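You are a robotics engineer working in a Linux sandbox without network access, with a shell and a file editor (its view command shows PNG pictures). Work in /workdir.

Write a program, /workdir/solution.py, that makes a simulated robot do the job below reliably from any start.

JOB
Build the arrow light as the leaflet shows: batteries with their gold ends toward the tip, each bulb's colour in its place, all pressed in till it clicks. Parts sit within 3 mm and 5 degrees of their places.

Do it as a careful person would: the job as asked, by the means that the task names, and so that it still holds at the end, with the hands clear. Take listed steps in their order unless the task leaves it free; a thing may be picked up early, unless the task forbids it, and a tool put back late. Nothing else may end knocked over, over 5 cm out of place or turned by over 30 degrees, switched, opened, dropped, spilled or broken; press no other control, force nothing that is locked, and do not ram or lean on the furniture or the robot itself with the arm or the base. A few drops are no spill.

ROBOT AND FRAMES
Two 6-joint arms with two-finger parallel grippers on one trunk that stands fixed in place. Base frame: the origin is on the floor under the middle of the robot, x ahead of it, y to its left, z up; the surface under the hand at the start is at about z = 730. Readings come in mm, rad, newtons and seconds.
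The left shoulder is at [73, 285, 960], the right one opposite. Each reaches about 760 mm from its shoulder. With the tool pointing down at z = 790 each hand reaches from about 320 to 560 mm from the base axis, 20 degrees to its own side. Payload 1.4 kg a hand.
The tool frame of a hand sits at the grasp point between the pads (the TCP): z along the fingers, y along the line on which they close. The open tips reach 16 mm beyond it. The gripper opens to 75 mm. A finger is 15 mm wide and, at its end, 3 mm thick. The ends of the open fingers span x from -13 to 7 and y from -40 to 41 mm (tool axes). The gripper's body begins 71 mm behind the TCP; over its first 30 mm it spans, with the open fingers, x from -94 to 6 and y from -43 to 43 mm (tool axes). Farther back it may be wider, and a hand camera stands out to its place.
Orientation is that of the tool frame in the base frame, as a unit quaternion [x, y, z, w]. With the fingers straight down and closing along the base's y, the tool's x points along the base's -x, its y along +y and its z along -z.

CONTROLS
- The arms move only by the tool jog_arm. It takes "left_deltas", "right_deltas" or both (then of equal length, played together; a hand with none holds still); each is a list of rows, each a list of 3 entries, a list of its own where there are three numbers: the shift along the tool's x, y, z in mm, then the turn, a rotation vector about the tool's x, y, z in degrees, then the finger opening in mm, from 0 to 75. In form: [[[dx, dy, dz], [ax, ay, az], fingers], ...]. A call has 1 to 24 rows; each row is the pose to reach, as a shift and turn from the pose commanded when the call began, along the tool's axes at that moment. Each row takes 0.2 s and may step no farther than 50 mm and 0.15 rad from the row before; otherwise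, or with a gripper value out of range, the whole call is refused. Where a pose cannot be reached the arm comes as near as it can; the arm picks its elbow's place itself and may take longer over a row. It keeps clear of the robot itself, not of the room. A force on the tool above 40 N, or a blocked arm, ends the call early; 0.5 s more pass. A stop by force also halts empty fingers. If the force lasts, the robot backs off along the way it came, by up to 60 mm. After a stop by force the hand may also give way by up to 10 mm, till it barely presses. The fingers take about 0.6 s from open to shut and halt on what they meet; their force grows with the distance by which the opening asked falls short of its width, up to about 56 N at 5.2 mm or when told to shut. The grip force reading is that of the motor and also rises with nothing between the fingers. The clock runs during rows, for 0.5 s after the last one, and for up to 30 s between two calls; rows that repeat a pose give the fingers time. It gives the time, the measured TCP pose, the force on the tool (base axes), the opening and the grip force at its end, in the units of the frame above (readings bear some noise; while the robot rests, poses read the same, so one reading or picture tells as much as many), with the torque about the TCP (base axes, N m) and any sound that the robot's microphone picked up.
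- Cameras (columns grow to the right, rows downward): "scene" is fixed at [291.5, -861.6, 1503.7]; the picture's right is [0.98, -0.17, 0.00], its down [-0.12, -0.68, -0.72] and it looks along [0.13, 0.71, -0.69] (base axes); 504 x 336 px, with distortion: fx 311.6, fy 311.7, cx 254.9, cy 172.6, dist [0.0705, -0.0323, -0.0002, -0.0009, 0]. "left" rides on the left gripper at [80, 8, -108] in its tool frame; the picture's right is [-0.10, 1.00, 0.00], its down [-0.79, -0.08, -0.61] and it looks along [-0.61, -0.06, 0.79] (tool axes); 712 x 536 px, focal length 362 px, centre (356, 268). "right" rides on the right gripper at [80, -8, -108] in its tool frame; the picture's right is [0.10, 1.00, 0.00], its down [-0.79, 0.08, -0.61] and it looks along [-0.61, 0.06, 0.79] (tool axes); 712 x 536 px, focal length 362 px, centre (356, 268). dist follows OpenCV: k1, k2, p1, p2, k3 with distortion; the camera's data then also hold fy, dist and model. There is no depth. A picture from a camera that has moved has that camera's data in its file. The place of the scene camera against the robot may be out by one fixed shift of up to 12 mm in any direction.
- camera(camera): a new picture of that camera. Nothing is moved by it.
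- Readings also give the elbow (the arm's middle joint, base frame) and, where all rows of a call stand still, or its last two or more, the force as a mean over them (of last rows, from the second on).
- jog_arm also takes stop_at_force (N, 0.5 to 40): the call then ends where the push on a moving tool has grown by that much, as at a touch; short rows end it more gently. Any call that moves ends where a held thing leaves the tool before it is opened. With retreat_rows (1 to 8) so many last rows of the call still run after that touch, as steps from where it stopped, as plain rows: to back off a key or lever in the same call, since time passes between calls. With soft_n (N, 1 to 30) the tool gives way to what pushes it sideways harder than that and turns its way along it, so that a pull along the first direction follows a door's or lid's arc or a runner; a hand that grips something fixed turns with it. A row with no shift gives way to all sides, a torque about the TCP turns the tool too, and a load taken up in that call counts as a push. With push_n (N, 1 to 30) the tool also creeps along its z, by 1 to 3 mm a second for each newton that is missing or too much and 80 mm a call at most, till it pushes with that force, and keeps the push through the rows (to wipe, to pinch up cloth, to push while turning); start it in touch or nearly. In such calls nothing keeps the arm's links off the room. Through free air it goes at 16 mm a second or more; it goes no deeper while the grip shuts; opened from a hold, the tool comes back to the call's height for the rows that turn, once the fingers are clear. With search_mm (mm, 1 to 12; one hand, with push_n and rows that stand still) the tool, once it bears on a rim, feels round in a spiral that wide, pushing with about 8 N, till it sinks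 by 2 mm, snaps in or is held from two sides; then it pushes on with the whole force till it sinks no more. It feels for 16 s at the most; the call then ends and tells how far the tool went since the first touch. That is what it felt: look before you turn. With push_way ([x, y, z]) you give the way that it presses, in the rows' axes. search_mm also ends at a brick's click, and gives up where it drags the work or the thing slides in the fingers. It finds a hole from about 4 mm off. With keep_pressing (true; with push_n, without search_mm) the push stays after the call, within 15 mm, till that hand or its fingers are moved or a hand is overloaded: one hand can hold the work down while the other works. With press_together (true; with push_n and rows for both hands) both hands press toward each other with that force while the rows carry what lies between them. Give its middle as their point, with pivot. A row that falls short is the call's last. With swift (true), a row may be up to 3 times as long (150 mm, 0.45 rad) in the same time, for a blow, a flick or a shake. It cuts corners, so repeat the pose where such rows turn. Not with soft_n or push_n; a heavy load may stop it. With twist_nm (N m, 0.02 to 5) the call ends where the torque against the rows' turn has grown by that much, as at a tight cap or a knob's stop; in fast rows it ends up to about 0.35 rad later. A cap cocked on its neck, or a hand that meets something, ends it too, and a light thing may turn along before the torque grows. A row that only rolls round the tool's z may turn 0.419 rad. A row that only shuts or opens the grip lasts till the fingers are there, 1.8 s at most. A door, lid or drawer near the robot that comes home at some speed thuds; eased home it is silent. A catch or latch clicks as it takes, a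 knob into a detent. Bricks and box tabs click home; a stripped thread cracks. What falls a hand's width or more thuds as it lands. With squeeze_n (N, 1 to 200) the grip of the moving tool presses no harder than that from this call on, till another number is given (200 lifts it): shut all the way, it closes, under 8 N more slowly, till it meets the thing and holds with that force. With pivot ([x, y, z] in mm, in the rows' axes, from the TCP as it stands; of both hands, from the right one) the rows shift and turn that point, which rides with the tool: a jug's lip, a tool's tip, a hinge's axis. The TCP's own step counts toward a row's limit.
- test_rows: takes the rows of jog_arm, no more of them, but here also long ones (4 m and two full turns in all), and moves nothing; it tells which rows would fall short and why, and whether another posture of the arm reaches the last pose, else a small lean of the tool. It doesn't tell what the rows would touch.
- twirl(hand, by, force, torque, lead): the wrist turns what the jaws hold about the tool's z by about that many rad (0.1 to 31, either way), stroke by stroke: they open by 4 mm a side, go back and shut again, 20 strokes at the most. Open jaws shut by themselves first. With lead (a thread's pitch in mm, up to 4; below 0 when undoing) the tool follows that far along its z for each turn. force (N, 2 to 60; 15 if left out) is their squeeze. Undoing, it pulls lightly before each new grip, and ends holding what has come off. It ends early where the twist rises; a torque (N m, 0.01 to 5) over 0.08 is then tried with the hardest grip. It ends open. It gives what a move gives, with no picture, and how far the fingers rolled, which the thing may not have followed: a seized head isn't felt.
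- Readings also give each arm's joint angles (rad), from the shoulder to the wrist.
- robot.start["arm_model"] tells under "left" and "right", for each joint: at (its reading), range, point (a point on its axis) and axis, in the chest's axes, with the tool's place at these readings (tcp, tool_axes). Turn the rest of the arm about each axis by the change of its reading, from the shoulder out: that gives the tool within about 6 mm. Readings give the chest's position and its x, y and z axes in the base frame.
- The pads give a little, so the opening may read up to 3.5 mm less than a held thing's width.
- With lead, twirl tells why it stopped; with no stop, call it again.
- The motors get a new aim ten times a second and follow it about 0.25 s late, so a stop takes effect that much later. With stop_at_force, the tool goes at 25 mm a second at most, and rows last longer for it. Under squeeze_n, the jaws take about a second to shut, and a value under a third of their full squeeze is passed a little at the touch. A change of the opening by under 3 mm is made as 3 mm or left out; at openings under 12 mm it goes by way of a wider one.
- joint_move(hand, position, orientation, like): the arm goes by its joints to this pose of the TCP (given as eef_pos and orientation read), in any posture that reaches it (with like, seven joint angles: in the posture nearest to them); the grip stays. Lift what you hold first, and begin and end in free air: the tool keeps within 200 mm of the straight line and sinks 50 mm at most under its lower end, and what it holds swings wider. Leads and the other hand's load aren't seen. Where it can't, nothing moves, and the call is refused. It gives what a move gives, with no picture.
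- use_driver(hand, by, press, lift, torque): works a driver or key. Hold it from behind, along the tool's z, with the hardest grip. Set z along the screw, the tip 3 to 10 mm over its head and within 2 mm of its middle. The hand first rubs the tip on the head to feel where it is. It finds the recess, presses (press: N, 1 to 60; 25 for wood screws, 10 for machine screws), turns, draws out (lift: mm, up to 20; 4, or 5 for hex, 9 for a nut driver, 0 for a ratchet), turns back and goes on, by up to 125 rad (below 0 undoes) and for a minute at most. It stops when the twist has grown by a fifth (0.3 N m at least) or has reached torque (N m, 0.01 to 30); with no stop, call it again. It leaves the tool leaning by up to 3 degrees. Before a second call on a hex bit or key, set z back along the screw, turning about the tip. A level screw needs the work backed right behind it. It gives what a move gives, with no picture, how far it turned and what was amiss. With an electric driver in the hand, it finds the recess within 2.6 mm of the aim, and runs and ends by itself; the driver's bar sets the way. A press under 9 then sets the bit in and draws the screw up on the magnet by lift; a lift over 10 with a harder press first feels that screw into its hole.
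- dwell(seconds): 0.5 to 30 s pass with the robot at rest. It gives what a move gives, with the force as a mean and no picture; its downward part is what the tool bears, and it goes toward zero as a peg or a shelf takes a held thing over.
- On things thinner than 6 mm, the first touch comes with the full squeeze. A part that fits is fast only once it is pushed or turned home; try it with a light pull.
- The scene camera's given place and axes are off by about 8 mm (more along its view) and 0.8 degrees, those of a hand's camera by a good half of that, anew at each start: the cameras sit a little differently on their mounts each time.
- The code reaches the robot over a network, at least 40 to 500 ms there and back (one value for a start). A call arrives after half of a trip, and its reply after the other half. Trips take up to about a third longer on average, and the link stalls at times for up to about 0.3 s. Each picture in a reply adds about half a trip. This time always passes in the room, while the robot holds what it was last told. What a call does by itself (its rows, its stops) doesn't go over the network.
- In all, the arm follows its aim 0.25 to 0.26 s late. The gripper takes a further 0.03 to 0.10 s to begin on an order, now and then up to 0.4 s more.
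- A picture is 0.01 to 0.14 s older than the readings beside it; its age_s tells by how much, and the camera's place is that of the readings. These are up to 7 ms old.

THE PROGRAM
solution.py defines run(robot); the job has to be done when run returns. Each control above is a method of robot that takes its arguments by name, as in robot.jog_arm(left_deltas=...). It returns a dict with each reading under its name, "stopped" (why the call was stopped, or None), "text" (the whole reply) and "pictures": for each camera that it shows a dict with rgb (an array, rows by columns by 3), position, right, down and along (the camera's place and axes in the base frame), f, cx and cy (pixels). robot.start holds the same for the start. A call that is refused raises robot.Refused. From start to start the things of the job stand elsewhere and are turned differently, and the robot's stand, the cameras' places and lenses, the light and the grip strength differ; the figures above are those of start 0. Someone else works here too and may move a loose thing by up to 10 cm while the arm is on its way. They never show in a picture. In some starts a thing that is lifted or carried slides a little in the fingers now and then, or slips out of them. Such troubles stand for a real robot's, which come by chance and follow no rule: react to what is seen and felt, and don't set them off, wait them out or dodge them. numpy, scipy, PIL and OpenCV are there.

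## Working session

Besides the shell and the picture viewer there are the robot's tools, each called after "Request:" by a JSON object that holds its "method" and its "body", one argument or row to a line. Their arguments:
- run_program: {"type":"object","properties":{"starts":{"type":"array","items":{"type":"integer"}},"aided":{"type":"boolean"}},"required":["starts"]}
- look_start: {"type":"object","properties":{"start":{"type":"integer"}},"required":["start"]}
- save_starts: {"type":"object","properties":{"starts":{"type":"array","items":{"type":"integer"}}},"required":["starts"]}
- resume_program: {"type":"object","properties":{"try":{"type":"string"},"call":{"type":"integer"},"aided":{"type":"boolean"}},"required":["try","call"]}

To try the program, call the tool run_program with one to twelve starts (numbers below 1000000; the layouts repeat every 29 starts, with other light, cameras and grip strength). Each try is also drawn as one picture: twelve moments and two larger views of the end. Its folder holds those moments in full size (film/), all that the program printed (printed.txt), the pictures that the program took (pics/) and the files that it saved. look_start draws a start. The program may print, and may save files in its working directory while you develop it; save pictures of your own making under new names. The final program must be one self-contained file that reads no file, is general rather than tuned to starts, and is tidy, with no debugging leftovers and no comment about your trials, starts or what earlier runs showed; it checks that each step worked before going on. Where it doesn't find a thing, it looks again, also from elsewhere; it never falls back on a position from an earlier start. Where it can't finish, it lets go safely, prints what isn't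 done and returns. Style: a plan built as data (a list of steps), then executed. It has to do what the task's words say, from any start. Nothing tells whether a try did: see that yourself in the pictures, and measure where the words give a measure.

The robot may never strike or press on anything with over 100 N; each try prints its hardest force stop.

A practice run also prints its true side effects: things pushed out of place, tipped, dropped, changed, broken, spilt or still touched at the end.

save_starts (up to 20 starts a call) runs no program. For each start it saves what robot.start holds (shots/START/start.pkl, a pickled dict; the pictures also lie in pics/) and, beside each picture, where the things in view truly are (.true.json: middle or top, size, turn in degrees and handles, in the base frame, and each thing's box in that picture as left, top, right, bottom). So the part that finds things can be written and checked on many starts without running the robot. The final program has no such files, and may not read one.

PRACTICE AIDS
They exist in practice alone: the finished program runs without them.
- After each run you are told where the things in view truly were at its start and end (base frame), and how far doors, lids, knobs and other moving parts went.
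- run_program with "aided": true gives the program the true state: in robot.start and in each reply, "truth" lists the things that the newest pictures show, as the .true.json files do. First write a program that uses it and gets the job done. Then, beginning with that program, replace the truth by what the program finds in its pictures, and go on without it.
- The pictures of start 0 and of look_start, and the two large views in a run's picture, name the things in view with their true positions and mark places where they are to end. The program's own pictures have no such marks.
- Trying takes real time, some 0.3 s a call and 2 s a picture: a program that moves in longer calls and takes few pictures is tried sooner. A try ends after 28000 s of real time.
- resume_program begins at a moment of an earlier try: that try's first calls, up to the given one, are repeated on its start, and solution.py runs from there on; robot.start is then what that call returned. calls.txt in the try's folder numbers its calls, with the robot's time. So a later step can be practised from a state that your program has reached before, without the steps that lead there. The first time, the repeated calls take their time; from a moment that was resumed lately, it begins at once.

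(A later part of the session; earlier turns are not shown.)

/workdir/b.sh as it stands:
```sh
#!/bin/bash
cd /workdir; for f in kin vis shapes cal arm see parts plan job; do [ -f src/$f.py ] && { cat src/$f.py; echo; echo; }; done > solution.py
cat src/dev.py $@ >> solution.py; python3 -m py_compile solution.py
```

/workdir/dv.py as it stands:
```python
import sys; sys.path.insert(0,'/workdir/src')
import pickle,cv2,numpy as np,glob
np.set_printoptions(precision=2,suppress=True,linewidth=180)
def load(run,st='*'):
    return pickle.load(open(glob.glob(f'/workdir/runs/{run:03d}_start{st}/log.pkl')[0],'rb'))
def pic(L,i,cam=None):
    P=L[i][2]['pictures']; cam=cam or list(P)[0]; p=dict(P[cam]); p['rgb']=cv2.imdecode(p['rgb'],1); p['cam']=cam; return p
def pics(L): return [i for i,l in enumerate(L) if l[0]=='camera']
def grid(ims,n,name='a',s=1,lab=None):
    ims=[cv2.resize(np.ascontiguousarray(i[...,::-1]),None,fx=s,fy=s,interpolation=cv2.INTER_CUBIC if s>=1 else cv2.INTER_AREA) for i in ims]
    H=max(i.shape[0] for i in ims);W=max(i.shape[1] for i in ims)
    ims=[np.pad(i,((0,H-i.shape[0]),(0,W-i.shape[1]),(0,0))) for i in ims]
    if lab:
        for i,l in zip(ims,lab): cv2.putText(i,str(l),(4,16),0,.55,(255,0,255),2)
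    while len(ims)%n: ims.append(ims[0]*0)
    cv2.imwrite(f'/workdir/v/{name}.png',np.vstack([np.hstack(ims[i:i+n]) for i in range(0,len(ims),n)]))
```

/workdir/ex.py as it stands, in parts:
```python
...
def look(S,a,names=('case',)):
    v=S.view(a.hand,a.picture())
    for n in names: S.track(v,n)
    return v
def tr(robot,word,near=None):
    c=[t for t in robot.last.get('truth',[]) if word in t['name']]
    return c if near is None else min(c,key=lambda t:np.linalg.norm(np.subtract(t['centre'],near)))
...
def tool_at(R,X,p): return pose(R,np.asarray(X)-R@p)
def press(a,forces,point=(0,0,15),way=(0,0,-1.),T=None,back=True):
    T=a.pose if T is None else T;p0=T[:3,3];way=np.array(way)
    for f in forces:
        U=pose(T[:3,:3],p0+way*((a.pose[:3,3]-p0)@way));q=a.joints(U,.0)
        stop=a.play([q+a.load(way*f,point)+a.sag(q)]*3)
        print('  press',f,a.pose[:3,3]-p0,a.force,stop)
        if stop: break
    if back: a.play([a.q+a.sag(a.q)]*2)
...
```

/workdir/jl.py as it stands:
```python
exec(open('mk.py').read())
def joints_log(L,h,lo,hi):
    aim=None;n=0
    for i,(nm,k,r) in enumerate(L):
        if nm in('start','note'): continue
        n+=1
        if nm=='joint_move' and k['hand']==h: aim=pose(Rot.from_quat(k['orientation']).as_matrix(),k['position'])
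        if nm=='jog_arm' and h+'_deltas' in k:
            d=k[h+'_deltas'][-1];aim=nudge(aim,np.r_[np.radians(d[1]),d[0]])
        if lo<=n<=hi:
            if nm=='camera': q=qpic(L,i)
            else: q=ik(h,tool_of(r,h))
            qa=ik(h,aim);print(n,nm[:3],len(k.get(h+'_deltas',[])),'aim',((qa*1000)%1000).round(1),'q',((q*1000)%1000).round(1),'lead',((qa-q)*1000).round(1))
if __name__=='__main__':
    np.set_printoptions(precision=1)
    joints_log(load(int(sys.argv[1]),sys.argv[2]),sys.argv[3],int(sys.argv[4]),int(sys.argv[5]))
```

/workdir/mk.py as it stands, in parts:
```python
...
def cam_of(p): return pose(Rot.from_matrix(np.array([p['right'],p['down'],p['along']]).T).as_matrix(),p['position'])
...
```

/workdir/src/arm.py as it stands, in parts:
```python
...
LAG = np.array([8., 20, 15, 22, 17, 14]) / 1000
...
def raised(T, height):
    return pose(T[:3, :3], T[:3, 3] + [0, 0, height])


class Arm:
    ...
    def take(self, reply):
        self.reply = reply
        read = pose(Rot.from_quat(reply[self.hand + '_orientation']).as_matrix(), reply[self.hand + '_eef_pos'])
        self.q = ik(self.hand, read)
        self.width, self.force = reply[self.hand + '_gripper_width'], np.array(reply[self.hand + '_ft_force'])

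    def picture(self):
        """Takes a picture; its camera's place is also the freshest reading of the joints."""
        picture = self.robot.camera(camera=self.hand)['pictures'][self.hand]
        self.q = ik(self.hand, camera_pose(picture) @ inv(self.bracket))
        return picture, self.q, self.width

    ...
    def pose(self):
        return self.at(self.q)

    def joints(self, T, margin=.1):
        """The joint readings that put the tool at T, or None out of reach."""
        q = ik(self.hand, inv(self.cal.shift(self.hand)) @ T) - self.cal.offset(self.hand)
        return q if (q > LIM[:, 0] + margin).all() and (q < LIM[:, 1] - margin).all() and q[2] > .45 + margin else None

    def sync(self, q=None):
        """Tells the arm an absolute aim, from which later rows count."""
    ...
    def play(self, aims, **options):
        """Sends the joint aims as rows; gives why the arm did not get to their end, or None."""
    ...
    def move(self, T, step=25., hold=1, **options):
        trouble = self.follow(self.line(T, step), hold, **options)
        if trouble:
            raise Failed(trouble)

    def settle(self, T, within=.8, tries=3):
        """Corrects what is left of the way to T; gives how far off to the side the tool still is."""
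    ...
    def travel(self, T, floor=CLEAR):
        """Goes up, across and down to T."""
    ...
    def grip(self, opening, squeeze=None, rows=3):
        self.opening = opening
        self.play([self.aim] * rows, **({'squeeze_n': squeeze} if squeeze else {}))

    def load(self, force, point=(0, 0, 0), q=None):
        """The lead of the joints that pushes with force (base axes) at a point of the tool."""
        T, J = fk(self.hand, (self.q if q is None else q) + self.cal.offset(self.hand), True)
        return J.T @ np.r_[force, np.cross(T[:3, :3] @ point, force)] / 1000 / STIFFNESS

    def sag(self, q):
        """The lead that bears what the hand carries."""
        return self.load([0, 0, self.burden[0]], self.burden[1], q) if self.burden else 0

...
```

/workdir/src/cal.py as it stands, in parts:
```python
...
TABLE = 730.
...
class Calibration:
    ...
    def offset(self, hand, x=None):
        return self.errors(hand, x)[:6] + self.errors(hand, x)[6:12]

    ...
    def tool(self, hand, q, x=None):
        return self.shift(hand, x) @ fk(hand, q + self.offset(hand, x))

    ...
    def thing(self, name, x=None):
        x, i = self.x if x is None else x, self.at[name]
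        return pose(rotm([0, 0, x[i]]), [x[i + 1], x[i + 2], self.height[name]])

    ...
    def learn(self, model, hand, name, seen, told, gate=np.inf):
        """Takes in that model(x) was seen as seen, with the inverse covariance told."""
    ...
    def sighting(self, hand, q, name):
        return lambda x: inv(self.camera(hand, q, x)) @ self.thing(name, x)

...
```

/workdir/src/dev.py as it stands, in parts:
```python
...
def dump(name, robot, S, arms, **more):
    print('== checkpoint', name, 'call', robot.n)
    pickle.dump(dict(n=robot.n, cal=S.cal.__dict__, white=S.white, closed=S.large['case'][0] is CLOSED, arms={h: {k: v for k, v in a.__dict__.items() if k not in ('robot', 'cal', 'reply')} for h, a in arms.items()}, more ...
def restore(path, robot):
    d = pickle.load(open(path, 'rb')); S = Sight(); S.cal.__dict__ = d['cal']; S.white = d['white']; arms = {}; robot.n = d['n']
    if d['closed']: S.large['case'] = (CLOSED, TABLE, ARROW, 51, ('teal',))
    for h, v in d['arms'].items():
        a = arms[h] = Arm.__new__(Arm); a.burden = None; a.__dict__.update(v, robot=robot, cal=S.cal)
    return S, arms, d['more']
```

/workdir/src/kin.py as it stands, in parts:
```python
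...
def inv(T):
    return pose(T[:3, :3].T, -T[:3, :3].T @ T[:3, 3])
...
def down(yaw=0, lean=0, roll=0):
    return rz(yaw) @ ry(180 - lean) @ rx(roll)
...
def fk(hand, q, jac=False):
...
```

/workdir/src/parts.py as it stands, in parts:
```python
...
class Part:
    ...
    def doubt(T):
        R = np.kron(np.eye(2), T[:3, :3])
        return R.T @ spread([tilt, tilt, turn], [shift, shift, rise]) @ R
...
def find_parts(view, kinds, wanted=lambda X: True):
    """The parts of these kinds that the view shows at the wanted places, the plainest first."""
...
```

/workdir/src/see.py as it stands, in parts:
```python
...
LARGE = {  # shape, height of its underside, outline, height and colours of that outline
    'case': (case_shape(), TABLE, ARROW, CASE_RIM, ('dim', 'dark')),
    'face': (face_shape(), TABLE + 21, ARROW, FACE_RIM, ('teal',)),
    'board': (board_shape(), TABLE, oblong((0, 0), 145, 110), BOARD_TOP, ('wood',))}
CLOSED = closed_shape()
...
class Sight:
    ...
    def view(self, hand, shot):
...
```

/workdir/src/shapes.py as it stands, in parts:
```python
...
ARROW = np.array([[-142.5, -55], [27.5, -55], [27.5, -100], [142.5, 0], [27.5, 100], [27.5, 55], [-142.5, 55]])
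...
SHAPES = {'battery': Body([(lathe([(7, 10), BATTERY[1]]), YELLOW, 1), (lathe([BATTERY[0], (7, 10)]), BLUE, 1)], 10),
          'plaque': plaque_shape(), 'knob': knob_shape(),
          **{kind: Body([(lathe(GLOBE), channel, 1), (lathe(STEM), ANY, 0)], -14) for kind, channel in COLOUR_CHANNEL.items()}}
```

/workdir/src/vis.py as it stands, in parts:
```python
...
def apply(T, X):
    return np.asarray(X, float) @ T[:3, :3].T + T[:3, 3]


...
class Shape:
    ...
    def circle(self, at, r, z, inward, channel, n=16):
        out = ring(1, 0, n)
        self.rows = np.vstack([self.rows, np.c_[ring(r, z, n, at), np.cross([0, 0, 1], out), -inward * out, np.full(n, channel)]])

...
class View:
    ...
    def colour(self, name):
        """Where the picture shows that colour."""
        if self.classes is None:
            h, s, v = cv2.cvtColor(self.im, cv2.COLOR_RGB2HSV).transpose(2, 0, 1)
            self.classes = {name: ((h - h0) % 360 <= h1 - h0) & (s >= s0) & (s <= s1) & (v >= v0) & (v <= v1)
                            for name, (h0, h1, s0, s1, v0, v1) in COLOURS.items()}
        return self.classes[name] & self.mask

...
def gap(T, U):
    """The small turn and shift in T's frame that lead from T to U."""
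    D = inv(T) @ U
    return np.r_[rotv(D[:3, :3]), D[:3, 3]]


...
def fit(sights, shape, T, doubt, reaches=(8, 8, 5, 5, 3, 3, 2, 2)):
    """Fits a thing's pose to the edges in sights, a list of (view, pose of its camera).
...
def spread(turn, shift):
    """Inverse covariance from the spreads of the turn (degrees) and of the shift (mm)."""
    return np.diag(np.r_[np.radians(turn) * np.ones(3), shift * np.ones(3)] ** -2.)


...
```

View /workdir/v/a.png

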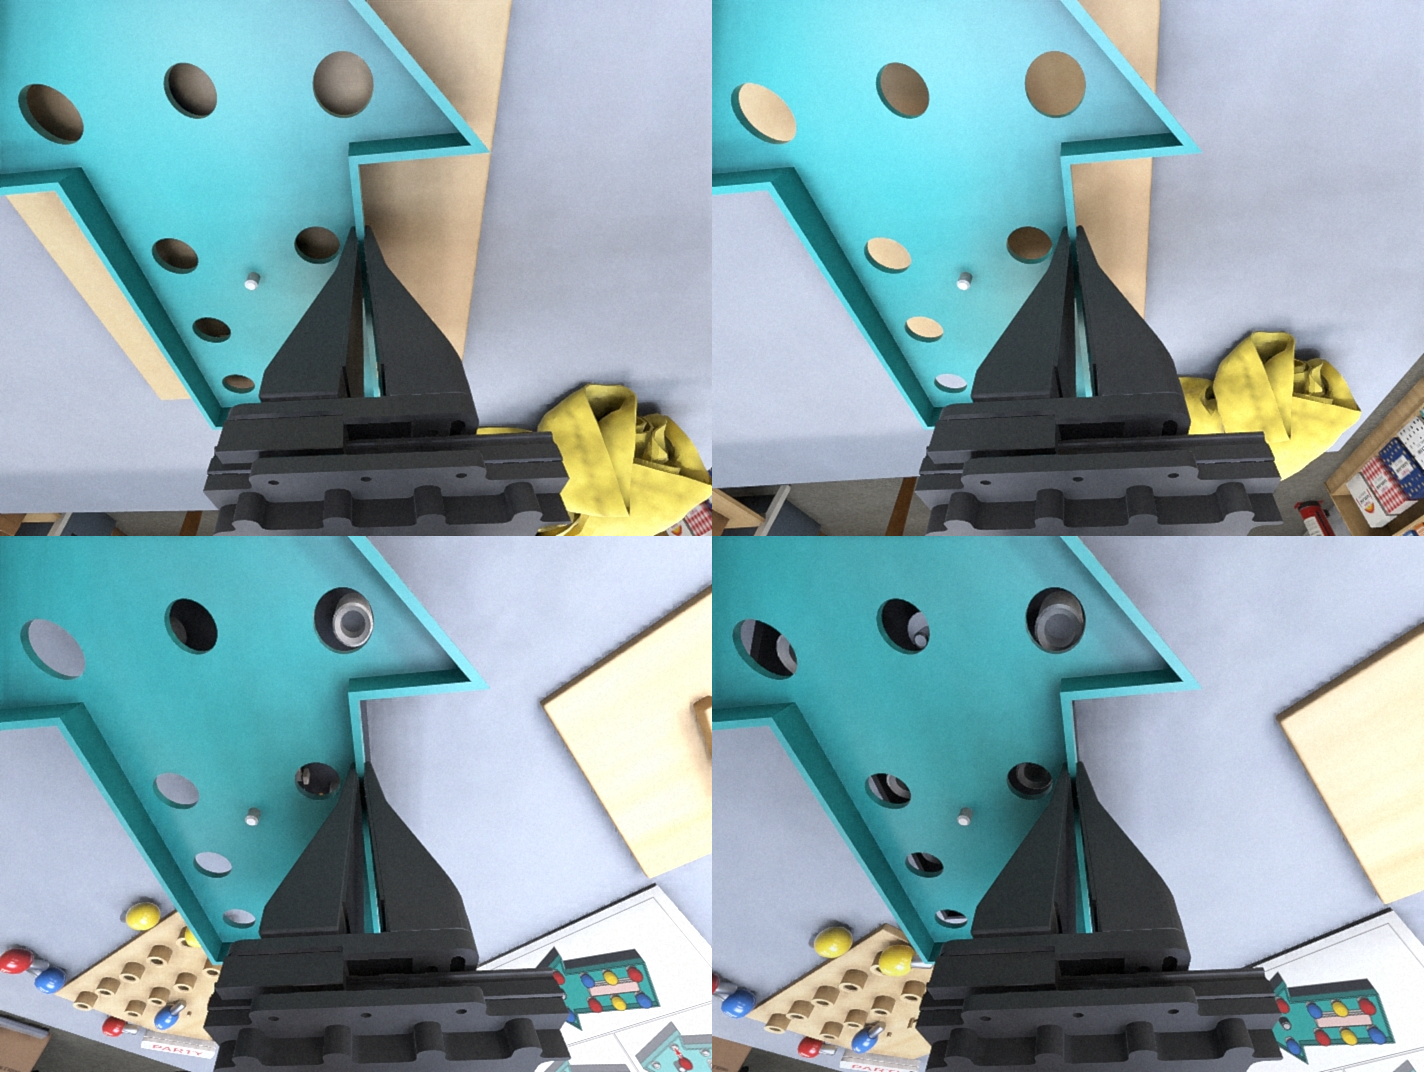

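```bash
cd /workdir; cat > exp6.py <<'E'
def main(robot):
    S,arms,m=restore('/workdir/runs/016_start0/c5.pkl',robot);cal=S.cal;a=arms['left'];G=m['G'];a.burden=(2.6,G[:3,3])
    def f(): return [(t['centre'],t['yaw'],t['tilt'],t['foot_top_z']) for t in tr(robot,'teal')]
    def goal(): return cal.thing('case')@pose(p=[0,0,33])@inv(G)
    def both():
        nonlocal G
        v=S.view('left',a.picture());F,sh,n,_=settle(v,LARGE['face'][0],v.tool@G,spread(3,5));G=inv(v.tool)@F
        v.mask&=cv2.dilate(v.colour('teal').astype(np.uint8),np.ones((3,3),np.uint8))==0
        C=cal.thing('case');r=settle(v,LARGE['case'][0],C,cal.doubt('left',v.q,C,.5,1))
        print('case',round(r[1],2),r[2],gap(C,r[0])*[57,57,57,1,1,1],'face in case',gap(r[0]@pose(p=[0,0,33]),F)*[57,57,57,1,1,1],f())
        if r[1]>.6 and r[2]>30: print(cal.learn(cal.sighting('left',v.q,'case'),'left','case',inv(v.camera)@r[0],r[3],40))
    a.move(raised(goal(),50));a.move(raised(goal(),60)@pose(p=[0,-130,0]),hold=2);both()
    a.move(raised(goal(),45),hold=2);both()
    a.move(raised(goal(),22),8,hold=2);both()
    a.move(raised(goal(),12),4,hold=2);both()
    dump('c6',robot,S,arms,G=G)
    a.move(raised(goal(),2),4,hold=2);both();print(a.force)
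    press(a,[3,6],G[:3,3],back=False);both()
    dump('c7',robot,S,arms,G=G)
E
./b.sh ex.py exp6.py
```

```text
(no output)
```

Request:
{"method": "resume_program", "body": {
  "try": "016_start0",
  "call": 108,
  "aided": true
}}

```text
start 0: the program ran to its end; ended at 256 s after 14 calls; force stops 0; side effects: arrow face is still touched; picture: runs/017_start0/film.png
truly, at the start (base frame, mm): arrow light case middle [418.0, -65.0, 754.0], turned -168.0 degrees; teal arrow face middle [526.0, 248.0, 760.0], turned -87.0 degrees; white party plaque middle [588.0, -533.0, 746.0], turned 26.0 degrees; black switch knob middle [432.0, 371.0, 749.0], turned -87.0 degrees; blue and gold battery middle [611.0, -339.0, 746.0], turned -54.0 degrees; blue and gold battery middle [383.0, -378.0, 742.0], turned -156.0 degrees; red push-in bulb middle [502.0, -550.0, 743.0], turned -61.0 degrees; yellow push-in bulb middle [435.0, -253.0, 752.0], turned -40.0 degrees; blue push-in bulb middle [371.0, -494.0, 741.0], turned 141.0 degrees; red push-in bulb middle [344.0, -481.0, 741.0], turned 77.0 degrees; yellow push-in bulb middle [379.0, -301.0, 741.0], turned -150.0 degrees; blue push-in bulb middle [604.0, -397.0, 750.0], turned -24.0 degrees; red push-in bulb middle [580.0, -155.0, 741.0], turned 61.0 degrees; yellow push-in bulb middle [503.0, -250.0, 750.0], turned 63.0 degrees; blue push-in bulb middle [513.0, -441.0, 750.0], turned 43.0 degrees; arrow face board middle [526.0, 250.0, 740.0], turned -87.0 degrees
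truly, at the end (base frame, mm): arrow light case middle [318.0, -35.0, 754.0], turned 146.0 degrees; teal arrow face middle [317.0, -34.0, 782.0], turned 146.0 degrees; white party plaque middle [588.0, -533.0, 746.0], turned 26.0 degrees; blue and gold battery middle [611.0, -339.0, 746.0], turned -54.0 degrees; red push-in bulb middle [501.0, -550.0, 743.0], turned -62.0 degrees; yellow push-in bulb middle [435.0, -253.0, 752.0], turned -40.0 degrees; blue push-in bulb middle [371.0, -494.0, 741.0], turned 141.0 degrees; red push-in bulb middle [344.0, -481.0, 741.0], turned 77.0 degrees; yellow push-in bulb middle [379.0, -301.0, 741.0], turned -150.0 degrees; blue push-in bulb middle [604.0, -397.0, 750.0], turned -24.0 degrees; red push-in bulb middle [580.0, -155.0, 741.0], turned 61.0 degrees; yellow push-in bulb middle [503.0, -249.0, 750.0], turned 71.0 degrees; blue push-in bulb middle [514.0, -441.0, 750.0], turned 42.0 degrees; arrow face board middle [526.0, 250.0, 740.0], turned -87.0 degrees; bulb board middle [510.0, -395.0, 741.0], turned -90.0 degrees; arrow light leaflet middle [786.0, -85.0, 863.0], turned -82.0 degrees
case 0.97 217 [ 0.6 -0.1 -0.2 -4.2  7.2  4.1] face in case [-4.6  2.9 -5.9 -6.4 94.  59.4] [([269.0, -117.0, 830.0], 140.0, 6, [805.0, 856.0])]
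True
case 0.98 53 [ 0.   0.2 -0.  -3.1 -1.7  4.7] face in case [ 0.5 -1.5  1.6  3.3  3.1 36.9] [([313.0, -35.0, 810.0], 148.0, 1, [798.0, 822.0])]
True
case 0.9 84 [ 0.2 -0.3  0.4 -0.4 -0.3  0.2] face in case [ 0.   0.2 -0.4  2.3  2.3 22.1] [([315.0, -35.0, 796.0], 146.0, 1, [785.0, 806.0])]
True
case 0.82 87 [ 0.2 -0.2  0.3 -0.1 -0.8 -0. ] face in case [-0.1  0.3 -0.3  1.3  1.3 14.7] [([316.0, -35.0, 788.0], 146.0, 1, [777.0, 799.0])]
True
== checkpoint c6 call 117
case 0.83 96 [-0.  -0.8  0.   0.6  0.5  0. ] face in case [ 0.5  0.7  0.1  0.7 -0.   8.3] [([317.0, -34.0, 782.0], 146.0, 0, [771.0, 792.0])]
True
[ 0.3 -0.5  0.6]
  press 3 [ 0.3 -0.1  0.5] [ 0.4 -0.5  0.7] None
  press 6 [0.6 0.4 0.1] [ 0.1 -2.2 -0.2] None
case 0.85 93 [-0.3 -0.6 -0.   0.6 -0.5  0.4] face in case [ 0.6  0.6  0.2  0.8 -0.1  8.1] [([317.0, -34.0, 782.0], 146.0, 0, [772.0, 791.0])]
True
== checkpoint c7 call 122
```

```bash
cd /workdir; python3 jl.py 17 0 left 1 1 >/dev/null 2>&1; cat > t0.py <<'E'
exec(open('mk.py').read())
L=load(17,0);I=pics(L)
for l in L[1:4]: print(l[0],l[2].get('left_eef_pos'),l[2].get('left_ft_force'),l[2].get('clock'),l[2]['stopped'])
import glob
F=sorted(glob.glob('runs/017_start0/film/*'));print(F)
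grid([pic(L,i)['rgb'] for i in (I[0],I[-1])]+[cv2.imread(f)[...,::-1] for f in F[1:3]],2,'a',1)
E
python3 t0.py
```

```text
jog_arm [343.3, 0.2, 833.2] [-0.6, -0.4, -3.2] 234.8 None
jog_arm [296.8, -96.3, 856.3] [3.8, 7.1, -1.3] 237.5 None
camera None None None None
['runs/017_start0/film/00_199s.png', 'runs/017_start0/film/01_199s.png', 'runs/017_start0/film/02_210s.png', 'runs/017_start0/film/03_210s.png', 'runs/017_start0/film/04_221s.png', 'runs/017_start0/film/05_221s.png', 'runs/017_start0/film/06_233s.png', 'runs/017_start0/film/07_233s.png', 'runs/017_start0/film/08_247s.png', 'runs/017_start0/film/09_247s.png', 'runs/017_start0/film/10_256s.png', 'runs/017_start0/film/11_256s.png']
```

View /workdir/v/a.png

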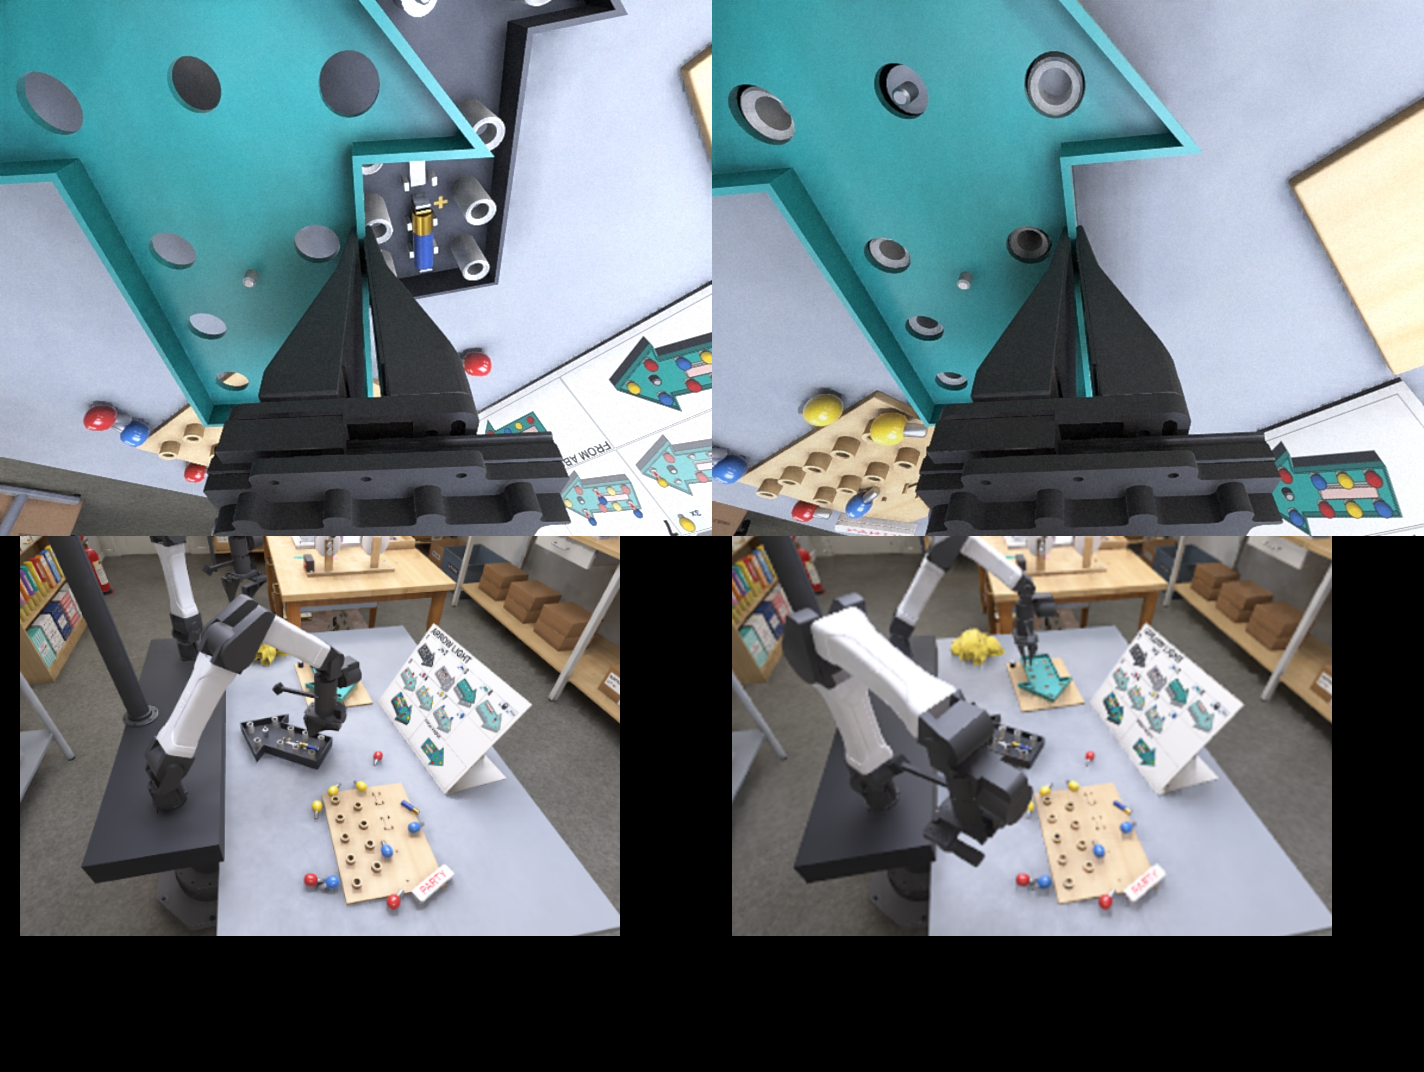

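```bash
cd /workdir; cat > t0.py <<'E'
exec(open('mk.py').read())
d=pickle.load(open('shots/0/start.pkl','rb'));p=d['pictures']['scene']
im=cv2.resize(p['rgb'][90:336,40:240],None,fx=4,fy=4,interpolation=cv2.INTER_CUBIC);im=(255*(im/255)**.55).astype(np.uint8)
im2=cv2.imread('runs/017_start0/film/01_199s.png')[...,::-1];print(im2.shape)
C=cam_of(p);K=np.array([[p['f'],0,p['cx']],[0,p.get('fy',p['f']),p['cy']],[0,0,1]])
def pr(X): return cv2.projectPoints(apply(inv(C),X).reshape(-1,1,3),np.zeros(3),np.zeros(3),K,np.array(p['dist'],float))[0][:,0]
im2=cv2.resize(im2[:400,20:620] if im2.shape[1]>620 else im2,(504*3,336*3),interpolation=cv2.INTER_CUBIC);im2=(255*(im2/255)**.55).astype(np.uint8)
for z,col in ((895,(255,0,0)),(835,(0,255,0)),(730,(0,0,255))):
  for x in (150,):
    for u in pr(np.array([[x,y,z] for y in range(-450,451,50)],float)): cv2.circle(im2,tuple(np.round(u*3).astype(int).tolist()),2,col,-1)
grid([im2[200:1000,100:800]],1,'a',1)
L=load(9,0);I=pics(L);print(len(I))
grid([pic(L,I[k])['rgb'] for k in (3,4,5,11)],2,'b',.8)
E
python3 t0.py
```

```text
(400, 640, 3)
24
```

View /workdir/v/a.png

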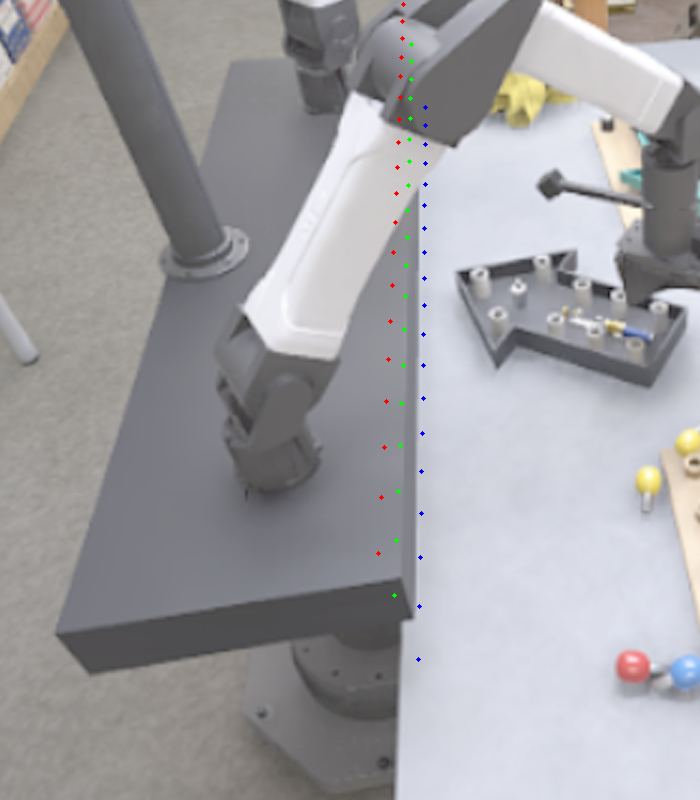

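```bash
cd /workdir; cat >> ex.py <<'E'
def search(a,push,mm,way=(0,0,-1.),rows=2):
    p0=a.pose[:3,3];w=fk(a.hand,a.aim+a.cal.offset(a.hand))[:3,:3].T@way
    r=a.robot.jog_arm(**{a.hand+'_deltas':[[[0,0,0],[0,0,0],float(a.opening)]]*rows},push_n=push,push_way=w.tolist(),**({'search_mm':mm} if mm else {}))
    a.take(r);a.sure=False;a.aim=a.q;print('  search',a.pose[:3,3]-p0,a.force,r['clock']);print([l for l in r['text'].split('\n') if not l.startswith(('left','right','chest','clock'))])
E
cat > exp6.py <<'E'
def main(robot):
    S,arms,m=restore('/workdir/runs/017_start0/c7.pkl',robot);cal=S.cal;a=arms['left'];G=m['G'];a.burden=(2.6,G[:3,3])
    def f(): return [(t['centre'],t['yaw'],t['tilt'],t['foot_top_z']) for t in tr(robot,'teal')+tr(robot,'case')]
    def both():
        nonlocal G
        v=S.view('left',a.picture());F,sh,n,_=settle(v,LARGE['face'][0],v.tool@G,spread(3,5));print('slip',gap(G,inv(v.tool)@F)*[57,57,57,1,1,1]);G=inv(v.tool)@F
        v.mask&=cv2.dilate(v.colour('teal').astype(np.uint8),np.ones((3,3),np.uint8))==0
        C=cal.thing('case');r=settle(v,LARGE['case'][0],C,cal.doubt('left',v.q,C,.5,1))
        print('case',round(r[1],2),r[2],'face in case',gap(r[0]@pose(p=[0,0,33]),F)*[57,57,57,1,1,1],f())
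    search(a,12,4);both()
    dump('c8',robot,S,arms,G=G)
E
./b.sh ex.py exp6.py
```

```text
(no output)
```

Request:
{"method": "resume_program", "body": {
  "try": "017_start0",
  "call": 122,
  "aided": true
}}

```text
start 0: the program ran to its end; ended at 265 s after 2 calls; force stops 0; side effects: arrow face is still touched; picture: runs/018_start0/film.png
truly, at the start (base frame, mm): arrow light case middle [418.0, -65.0, 754.0], turned -168.0 degrees; teal arrow face middle [526.0, 248.0, 760.0], turned -87.0 degrees; white party plaque middle [588.0, -533.0, 746.0], turned 26.0 degrees; black switch knob middle [432.0, 371.0, 749.0], turned -87.0 degrees; blue and gold battery middle [611.0, -339.0, 746.0], turned -54.0 degrees; blue and gold battery middle [383.0, -378.0, 742.0], turned -156.0 degrees; red push-in bulb middle [502.0, -550.0, 743.0], turned -61.0 degrees; yellow push-in bulb middle [435.0, -253.0, 752.0], turned -40.0 degrees; blue push-in bulb middle [371.0, -494.0, 741.0], turned 141.0 degrees; red push-in bulb middle [344.0, -481.0, 741.0], turned 77.0 degrees; yellow push-in bulb middle [379.0, -301.0, 741.0], turned -150.0 degrees; blue push-in bulb middle [604.0, -397.0, 750.0], turned -24.0 degrees; red push-in bulb middle [580.0, -155.0, 741.0], turned 61.0 degrees; yellow push-in bulb middle [503.0, -250.0, 750.0], turned 63.0 degrees; blue push-in bulb middle [513.0, -441.0, 750.0], turned 43.0 degrees; arrow face board middle [526.0, 250.0, 740.0], turned -87.0 degrees
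truly, at the end (base frame, mm): arrow light case middle [318.0, -35.0, 754.0], turned 146.0 degrees; teal arrow face middle [318.0, -34.0, 773.0], turned 146.0 degrees; white party plaque middle [588.0, -533.0, 746.0], turned 26.0 degrees; blue and gold battery middle [611.0, -339.0, 746.0], turned -54.0 degrees; red push-in bulb middle [501.0, -550.0, 743.0], turned -62.0 degrees; yellow push-in bulb middle [435.0, -253.0, 752.0], turned -40.0 degrees; blue push-in bulb middle [371.0, -494.0, 741.0], turned 141.0 degrees; red push-in bulb middle [344.0, -481.0, 741.0], turned 77.0 degrees; yellow push-in bulb middle [379.0, -301.0, 741.0], turned -150.0 degrees; blue push-in bulb middle [604.0, -397.0, 750.0], turned -24.0 degrees; red push-in bulb middle [580.0, -155.0, 741.0], turned 61.0 degrees; yellow push-in bulb middle [503.0, -249.0, 750.0], turned 71.0 degrees; blue push-in bulb middle [514.0, -441.0, 750.0], turned 42.0 degrees; arrow face board middle [526.0, 250.0, 740.0], turned -87.0 degrees; bulb board middle [510.0, -395.0, 741.0], turned -90.0 degrees; arrow light leaflet middle [786.0, -85.0, 863.0], turned -82.0 degrees
   # 123 STOP stopped in row 2 (left hand): it sank and bears again, or is held from two sides; the commanded pose is now the measured one
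  search [ 1.1 -1.4 -8.4] [-1.7 -0.3  2.1] 263.9
['the left tool went since the first touch: [0.7, -0.6, -8.4]', 'stopped in row 2 (left hand): it sank and bears again, or is held from two sides; the commanded pose is now the measured one']
slip [-0.2 -0.1 -0.1  0.2 -0.1  0.1]
case 0.87 101 face in case [ 0.2 -0.2  0.1  0.4 -0.3  0.4] [([318.0, -34.0, 773.0], 146.0, 0, [764.0, 782.0]), ([318.0, -35.0, 754.0], 146.0, 0, [730.0, 778.0])]
== checkpoint c8 call 124
```

```bash
cd /workdir; python3 - <<'E'
s=open('ex.py').read()
s=s.replace("stop=a.play([q+a.load(way*f,point)+a.sag(q)]*3)","sg=np.sign(a.joints(pose(T[:3,:3],U[:3,3]+way*2),0)-q);stop=a.play([q+a.load(way*f,point)+a.sag(q)+.8*LAG*sg]*3)")
open('ex.py','w').write(s)
E
cat > exp6.py <<'E'
def main(robot):
    S,arms,m=restore('/workdir/runs/018_start0/c8.pkl',robot);cal=S.cal;a=arms['left'];G=m['G'];a.burden=None
    def f(): return [(t['centre'],t['yaw'],t['tilt'],t['foot_top_z']) for t in tr(robot,'teal')+tr(robot,'case')]
    a.grip(11);T=a.pose;a.move(raised(T,40));a.sync();S.large['case'] = (CLOSED, TABLE, ARROW, 51, ('teal',));a.grip(0)
    C=cal.thing('case');T=tool_at(T[:3,:3],apply(C,[0,0,37]),[1,0,15.5]);a.move(raised(T,30),hold=2);v=look(S,a);print(v.found,f())
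    a.move(raised(T,3),6,hold=2)
    press(a,[3,6,10,14,18,22,26,30],[1,0,15],T=T);a.opening=40;a.move(raised(T,60));v=look(S,a);print(v.found,f())
    dump('c9',robot,S,arms)
    # knob
    K=np.array([432,371,749.]);T=tool_at(down(0),K+[0,0,2],[-2,0,8]);a.opening=36;a.travel(raised(T,50));v=look(S,a,());P=find_parts(v,['knob'],lambda X:np.linalg.norm(X-K)<40);p=P[0];print(p.place,p.T[:3,2])
    T=tool_at(down(0),p.place+[0,0,2],[-2,0,9]);a.move(raised(T,25),hold=2);a.move(T,8,hold=2);print(a.pose[:3,3]-T[:3,3]);a.grip(0,200,6);print(a.width);G=inv(a.pose)@p.T
    a.move(raised(T,60),hold=2);v=look(S,a,());Tb,sh,n,_=fit([(v,v.camera)],SHAPES['knob'],v.tool@G,spread(2,3));print('inhand',(inv(v.tool)@Tb)[:3,2:].T,G[:3,2:].T,sh,n);G=inv(v.tool)@Tb
    def goal(): return tool_at(down(-50),apply(cal.thing('case'),[52.5,0,47.3]),G[:3,3])
    a.travel(raised(goal(),40));v=look(S,a);print(v.found);a.move(raised(goal(),18),8,hold=2);v=look(S,a);print(v.found,a.pose[:3,3]-goal()[:3,3])
    dump('c10',robot,S,arms,G=G)
    T=goal();a.move(raised(T,4),4,hold=2);print(a.pose[:3,3]-T[:3,3]);press(a,[3,6,10,14,18,22],G[:3,3],T=T);v=look(S,a);print(tr(robot,'knob'))
    a.grip(30);a.move(raised(T,50));v=look(S,a);print(tr(robot,'knob'));dump('c11',robot,S,arms)
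E
./b.sh ex.py exp6.py
```

```text
(no output)
```

Request:
{"method": "resume_program", "body": {
  "try": "018_start0",
  "call": 124,
  "aided": true
}}

```text
start 0: the program ran to its end; ended at 336 s after 41 calls; force stops 0; side effects: none; picture: runs/019_start0/film.png
truly, at the start (base frame, mm): arrow light case middle [418.0, -65.0, 754.0], turned -168.0 degrees; teal arrow face middle [526.0, 248.0, 760.0], turned -87.0 degrees; white party plaque middle [588.0, -533.0, 746.0], turned 26.0 degrees; black switch knob middle [432.0, 371.0, 749.0], turned -87.0 degrees; blue and gold battery middle [611.0, -339.0, 746.0], turned -54.0 degrees; blue and gold battery middle [383.0, -378.0, 742.0], turned -156.0 degrees; red push-in bulb middle [502.0, -550.0, 743.0], turned -61.0 degrees; yellow push-in bulb middle [435.0, -253.0, 752.0], turned -40.0 degrees; blue push-in bulb middle [371.0, -494.0, 741.0], turned 141.0 degrees; red push-in bulb middle [344.0, -481.0, 741.0], turned 77.0 degrees; yellow push-in bulb middle [379.0, -301.0, 741.0], turned -150.0 degrees; blue push-in bulb middle [604.0, -397.0, 750.0], turned -24.0 degrees; red push-in bulb middle [580.0, -155.0, 741.0], turned 61.0 degrees; yellow push-in bulb middle [503.0, -250.0, 750.0], turned 63.0 degrees; blue push-in bulb middle [513.0, -441.0, 750.0], turned 43.0 degrees; arrow face board middle [526.0, 250.0, 740.0], turned -87.0 degrees
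truly, at the end (base frame, mm): arrow light case middle [318.0, -35.0, 754.0], turned 146.0 degrees; teal arrow face middle [318.0, -34.0, 773.0], turned 146.0 degrees; white party plaque middle [588.0, -533.0, 746.0], turned 26.0 degrees; black switch knob middle [256.0, 5.0, 779.0], turned -115.0 degrees; blue and gold battery middle [611.0, -339.0, 746.0], turned -54.0 degrees; red push-in bulb middle [501.0, -550.0, 743.0], turned -62.0 degrees; yellow push-in bulb middle [435.0, -253.0, 752.0], turned -40.0 degrees; blue push-in bulb middle [371.0, -494.0, 741.0], turned 141.0 degrees; red push-in bulb middle [344.0, -481.0, 741.0], turned 77.0 degrees; yellow push-in bulb middle [379.0, -301.0, 741.0], turned -150.0 degrees; blue push-in bulb middle [604.0, -397.0, 750.0], turned -24.0 degrees; red push-in bulb middle [580.0, -155.0, 741.0], turned 61.0 degrees; yellow push-in bulb middle [503.0, -249.0, 750.0], turned 71.0 degrees; blue push-in bulb middle [514.0, -441.0, 750.0], turned 42.0 degrees; bulb board middle [510.0, -395.0, 741.0], turned -90.0 degrees; arrow face board middle [526.0, 250.0, 740.0], turned -87.0 degrees
{'case'} [([318.0, -34.0, 773.0], 146.0, 0, [764.0, 782.0]), ([318.0, -35.0, 754.0], 146.0, 0, [730.0, 778.0])]
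  press 3 [-1.2  0.9  2.4] [-0.5  0.5  0.9] None
  press 6 [-1.2  1.   0.1] [-0.2 -0.5  8.9] None
  press 10 [-1.   1.3 -0.8] [ 0.5 -0.8 13. ] None
  press 14 [-1.3  1.2 -1.4] [ 0.9 -0.5 16.5] None
  press 18 [-1.5  1.6 -2.2] [ 0.4 -1.3 20.4] None
  press 22 [-1.9  1.4 -3. ] [-1.6  2.3 24.1] None
  press 26 [-2.3  1.5 -3.7] [-1.2  0.  28.1] None
  press 30 [-4.3  4.1 -8.6] [-0.3 -0.4 31.3] None
{'case'} [([318.0, -34.0, 773.0], 146.0, 0, [764.0, 782.0]), ([318.0, -35.0, 754.0], 146.0, 0, [730.0, 778.0])]
== checkpoint c9 call 142
[435.2 372.8 741.8] [ 0. -0.  1.]
[0.  1.6 1.9]
20.9
inhand [[-0.1 -0.  -1. ]
 [-0.3 -0.1  9.7]] [[-0.1 -0.  -1. ]
 [-2.1 -1.3 12.6]] 1.0 53
{'case'}
{'case'} [-2.1 -1.  18.5]
== checkpoint c10 call 153
[-1.6 -0.7  7.7]
  press 3 [-1.6 -0.8  7.7] [-0.5 -1.1  7.8] None
  press 6 [-1.7 -0.6  7.4] [-1.4  0.4 10.1] None
  press 10 [-1.8 -0.4  6.7] [ 0.4  0.2 13.6] None
  press 14 [-1.9 -0.4  6.2] [-1.  -0.5 17.1] None
  press 18 [-2.3 -0.4  5.6] [ 0.  -0.3 21.8] None
  press 22 [-2.4  0.   4.6] [-0.5 -1.2 25.8] None
[{'name': 'black switch knob', 'centre': [271.0, -4.0, 788.0], 'size': [22.0, 22.0, 20.0], 'yaw': -137.0, 'tilt': 1, 'foot_top_z': [778.0, 799.0]}]
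[{'name': 'black switch knob', 'centre': [256.0, 5.0, 779.0], 'size': [22.0, 22.0, 20.0], 'yaw': -115.0, 'tilt': 90, 'foot_top_z': [765.0, 792.0]}]
== checkpoint c11 call 165
```

```bash
cd /workdir; cat > t0.py <<'E'
exec(open('mk.py').read())
L=load(19,0);I=pics(L)
ims=[pic(L,i)['rgb'][80:330,230:480] for i in I[2:]]
ims=[(255*(i/255)**.6).astype(np.uint8) for i in ims]
grid(ims,3,'a',1.9)
E
python3 t0.py; ls runs/003_start13/pics runs/004_start28/pics | head -40; ls pics | head
```

```text
runs/003_start13/pics:
000_left.json
000_left.png
000_right.json
000_right.png
000_scene.json
000_scene.png

runs/004_start28/pics:
000_left.json
000_left.png
000_right.json
000_right.png
000_scene.json
000_scene.png
004_left.json
004_left.png
006_left.json
006_left.png
008_left.json
008_left.png
010_left.json
010_left.png
013_left.json
013_left.png
```

View /workdir/v/a.png

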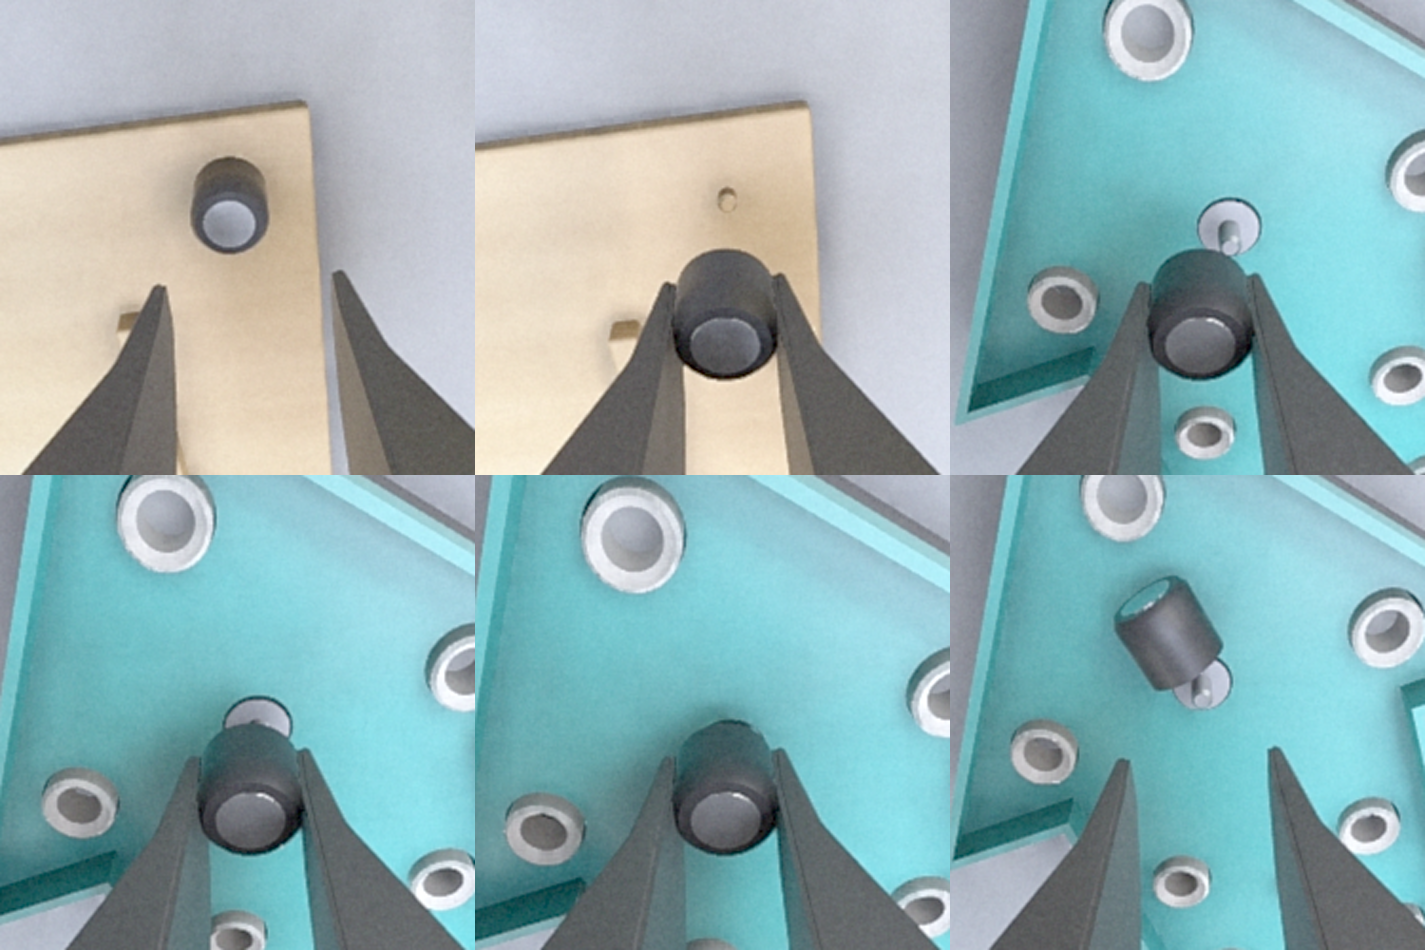

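```bash
cd /workdir; cat > t0.py <<'E'
exec(open('mk.py').read())
import glob
best=[]
for f in glob.glob('runs/00[3-8]*/pics/*_left.png')+glob.glob('runs/00[3-8]*/pics/*_right.png'):
    im=cv2.imread(f);w=((im.min(2)>200)&(np.ptp(im,axis=2)<14)).mean();best.append((w,f))
best.sort(reverse=True);print(best[:6])
grid([cv2.imread(f)[...,::-1] for _,f in best[:4]],2,'a',1.1)
E
python3 t0.py
```

```text
[(np.float64(0.186512137346973), 'runs/006_start16/pics/013_left.png'), (np.float64(0.15416684135502265), 'runs/007_start15/pics/076_left.png'), (np.float64(0.15388384621834647), 'runs/007_start1/pics/051_left.png'), (np.float64(0.15214657051819555), 'runs/006_start16/pics/091_right.png'), (np.float64(0.14227842528928392), 'runs/004_start28/pics/010_left.png'), (np.float64(0.12718011068254234), 'runs/007_start15/pics/041_left.png')]
```

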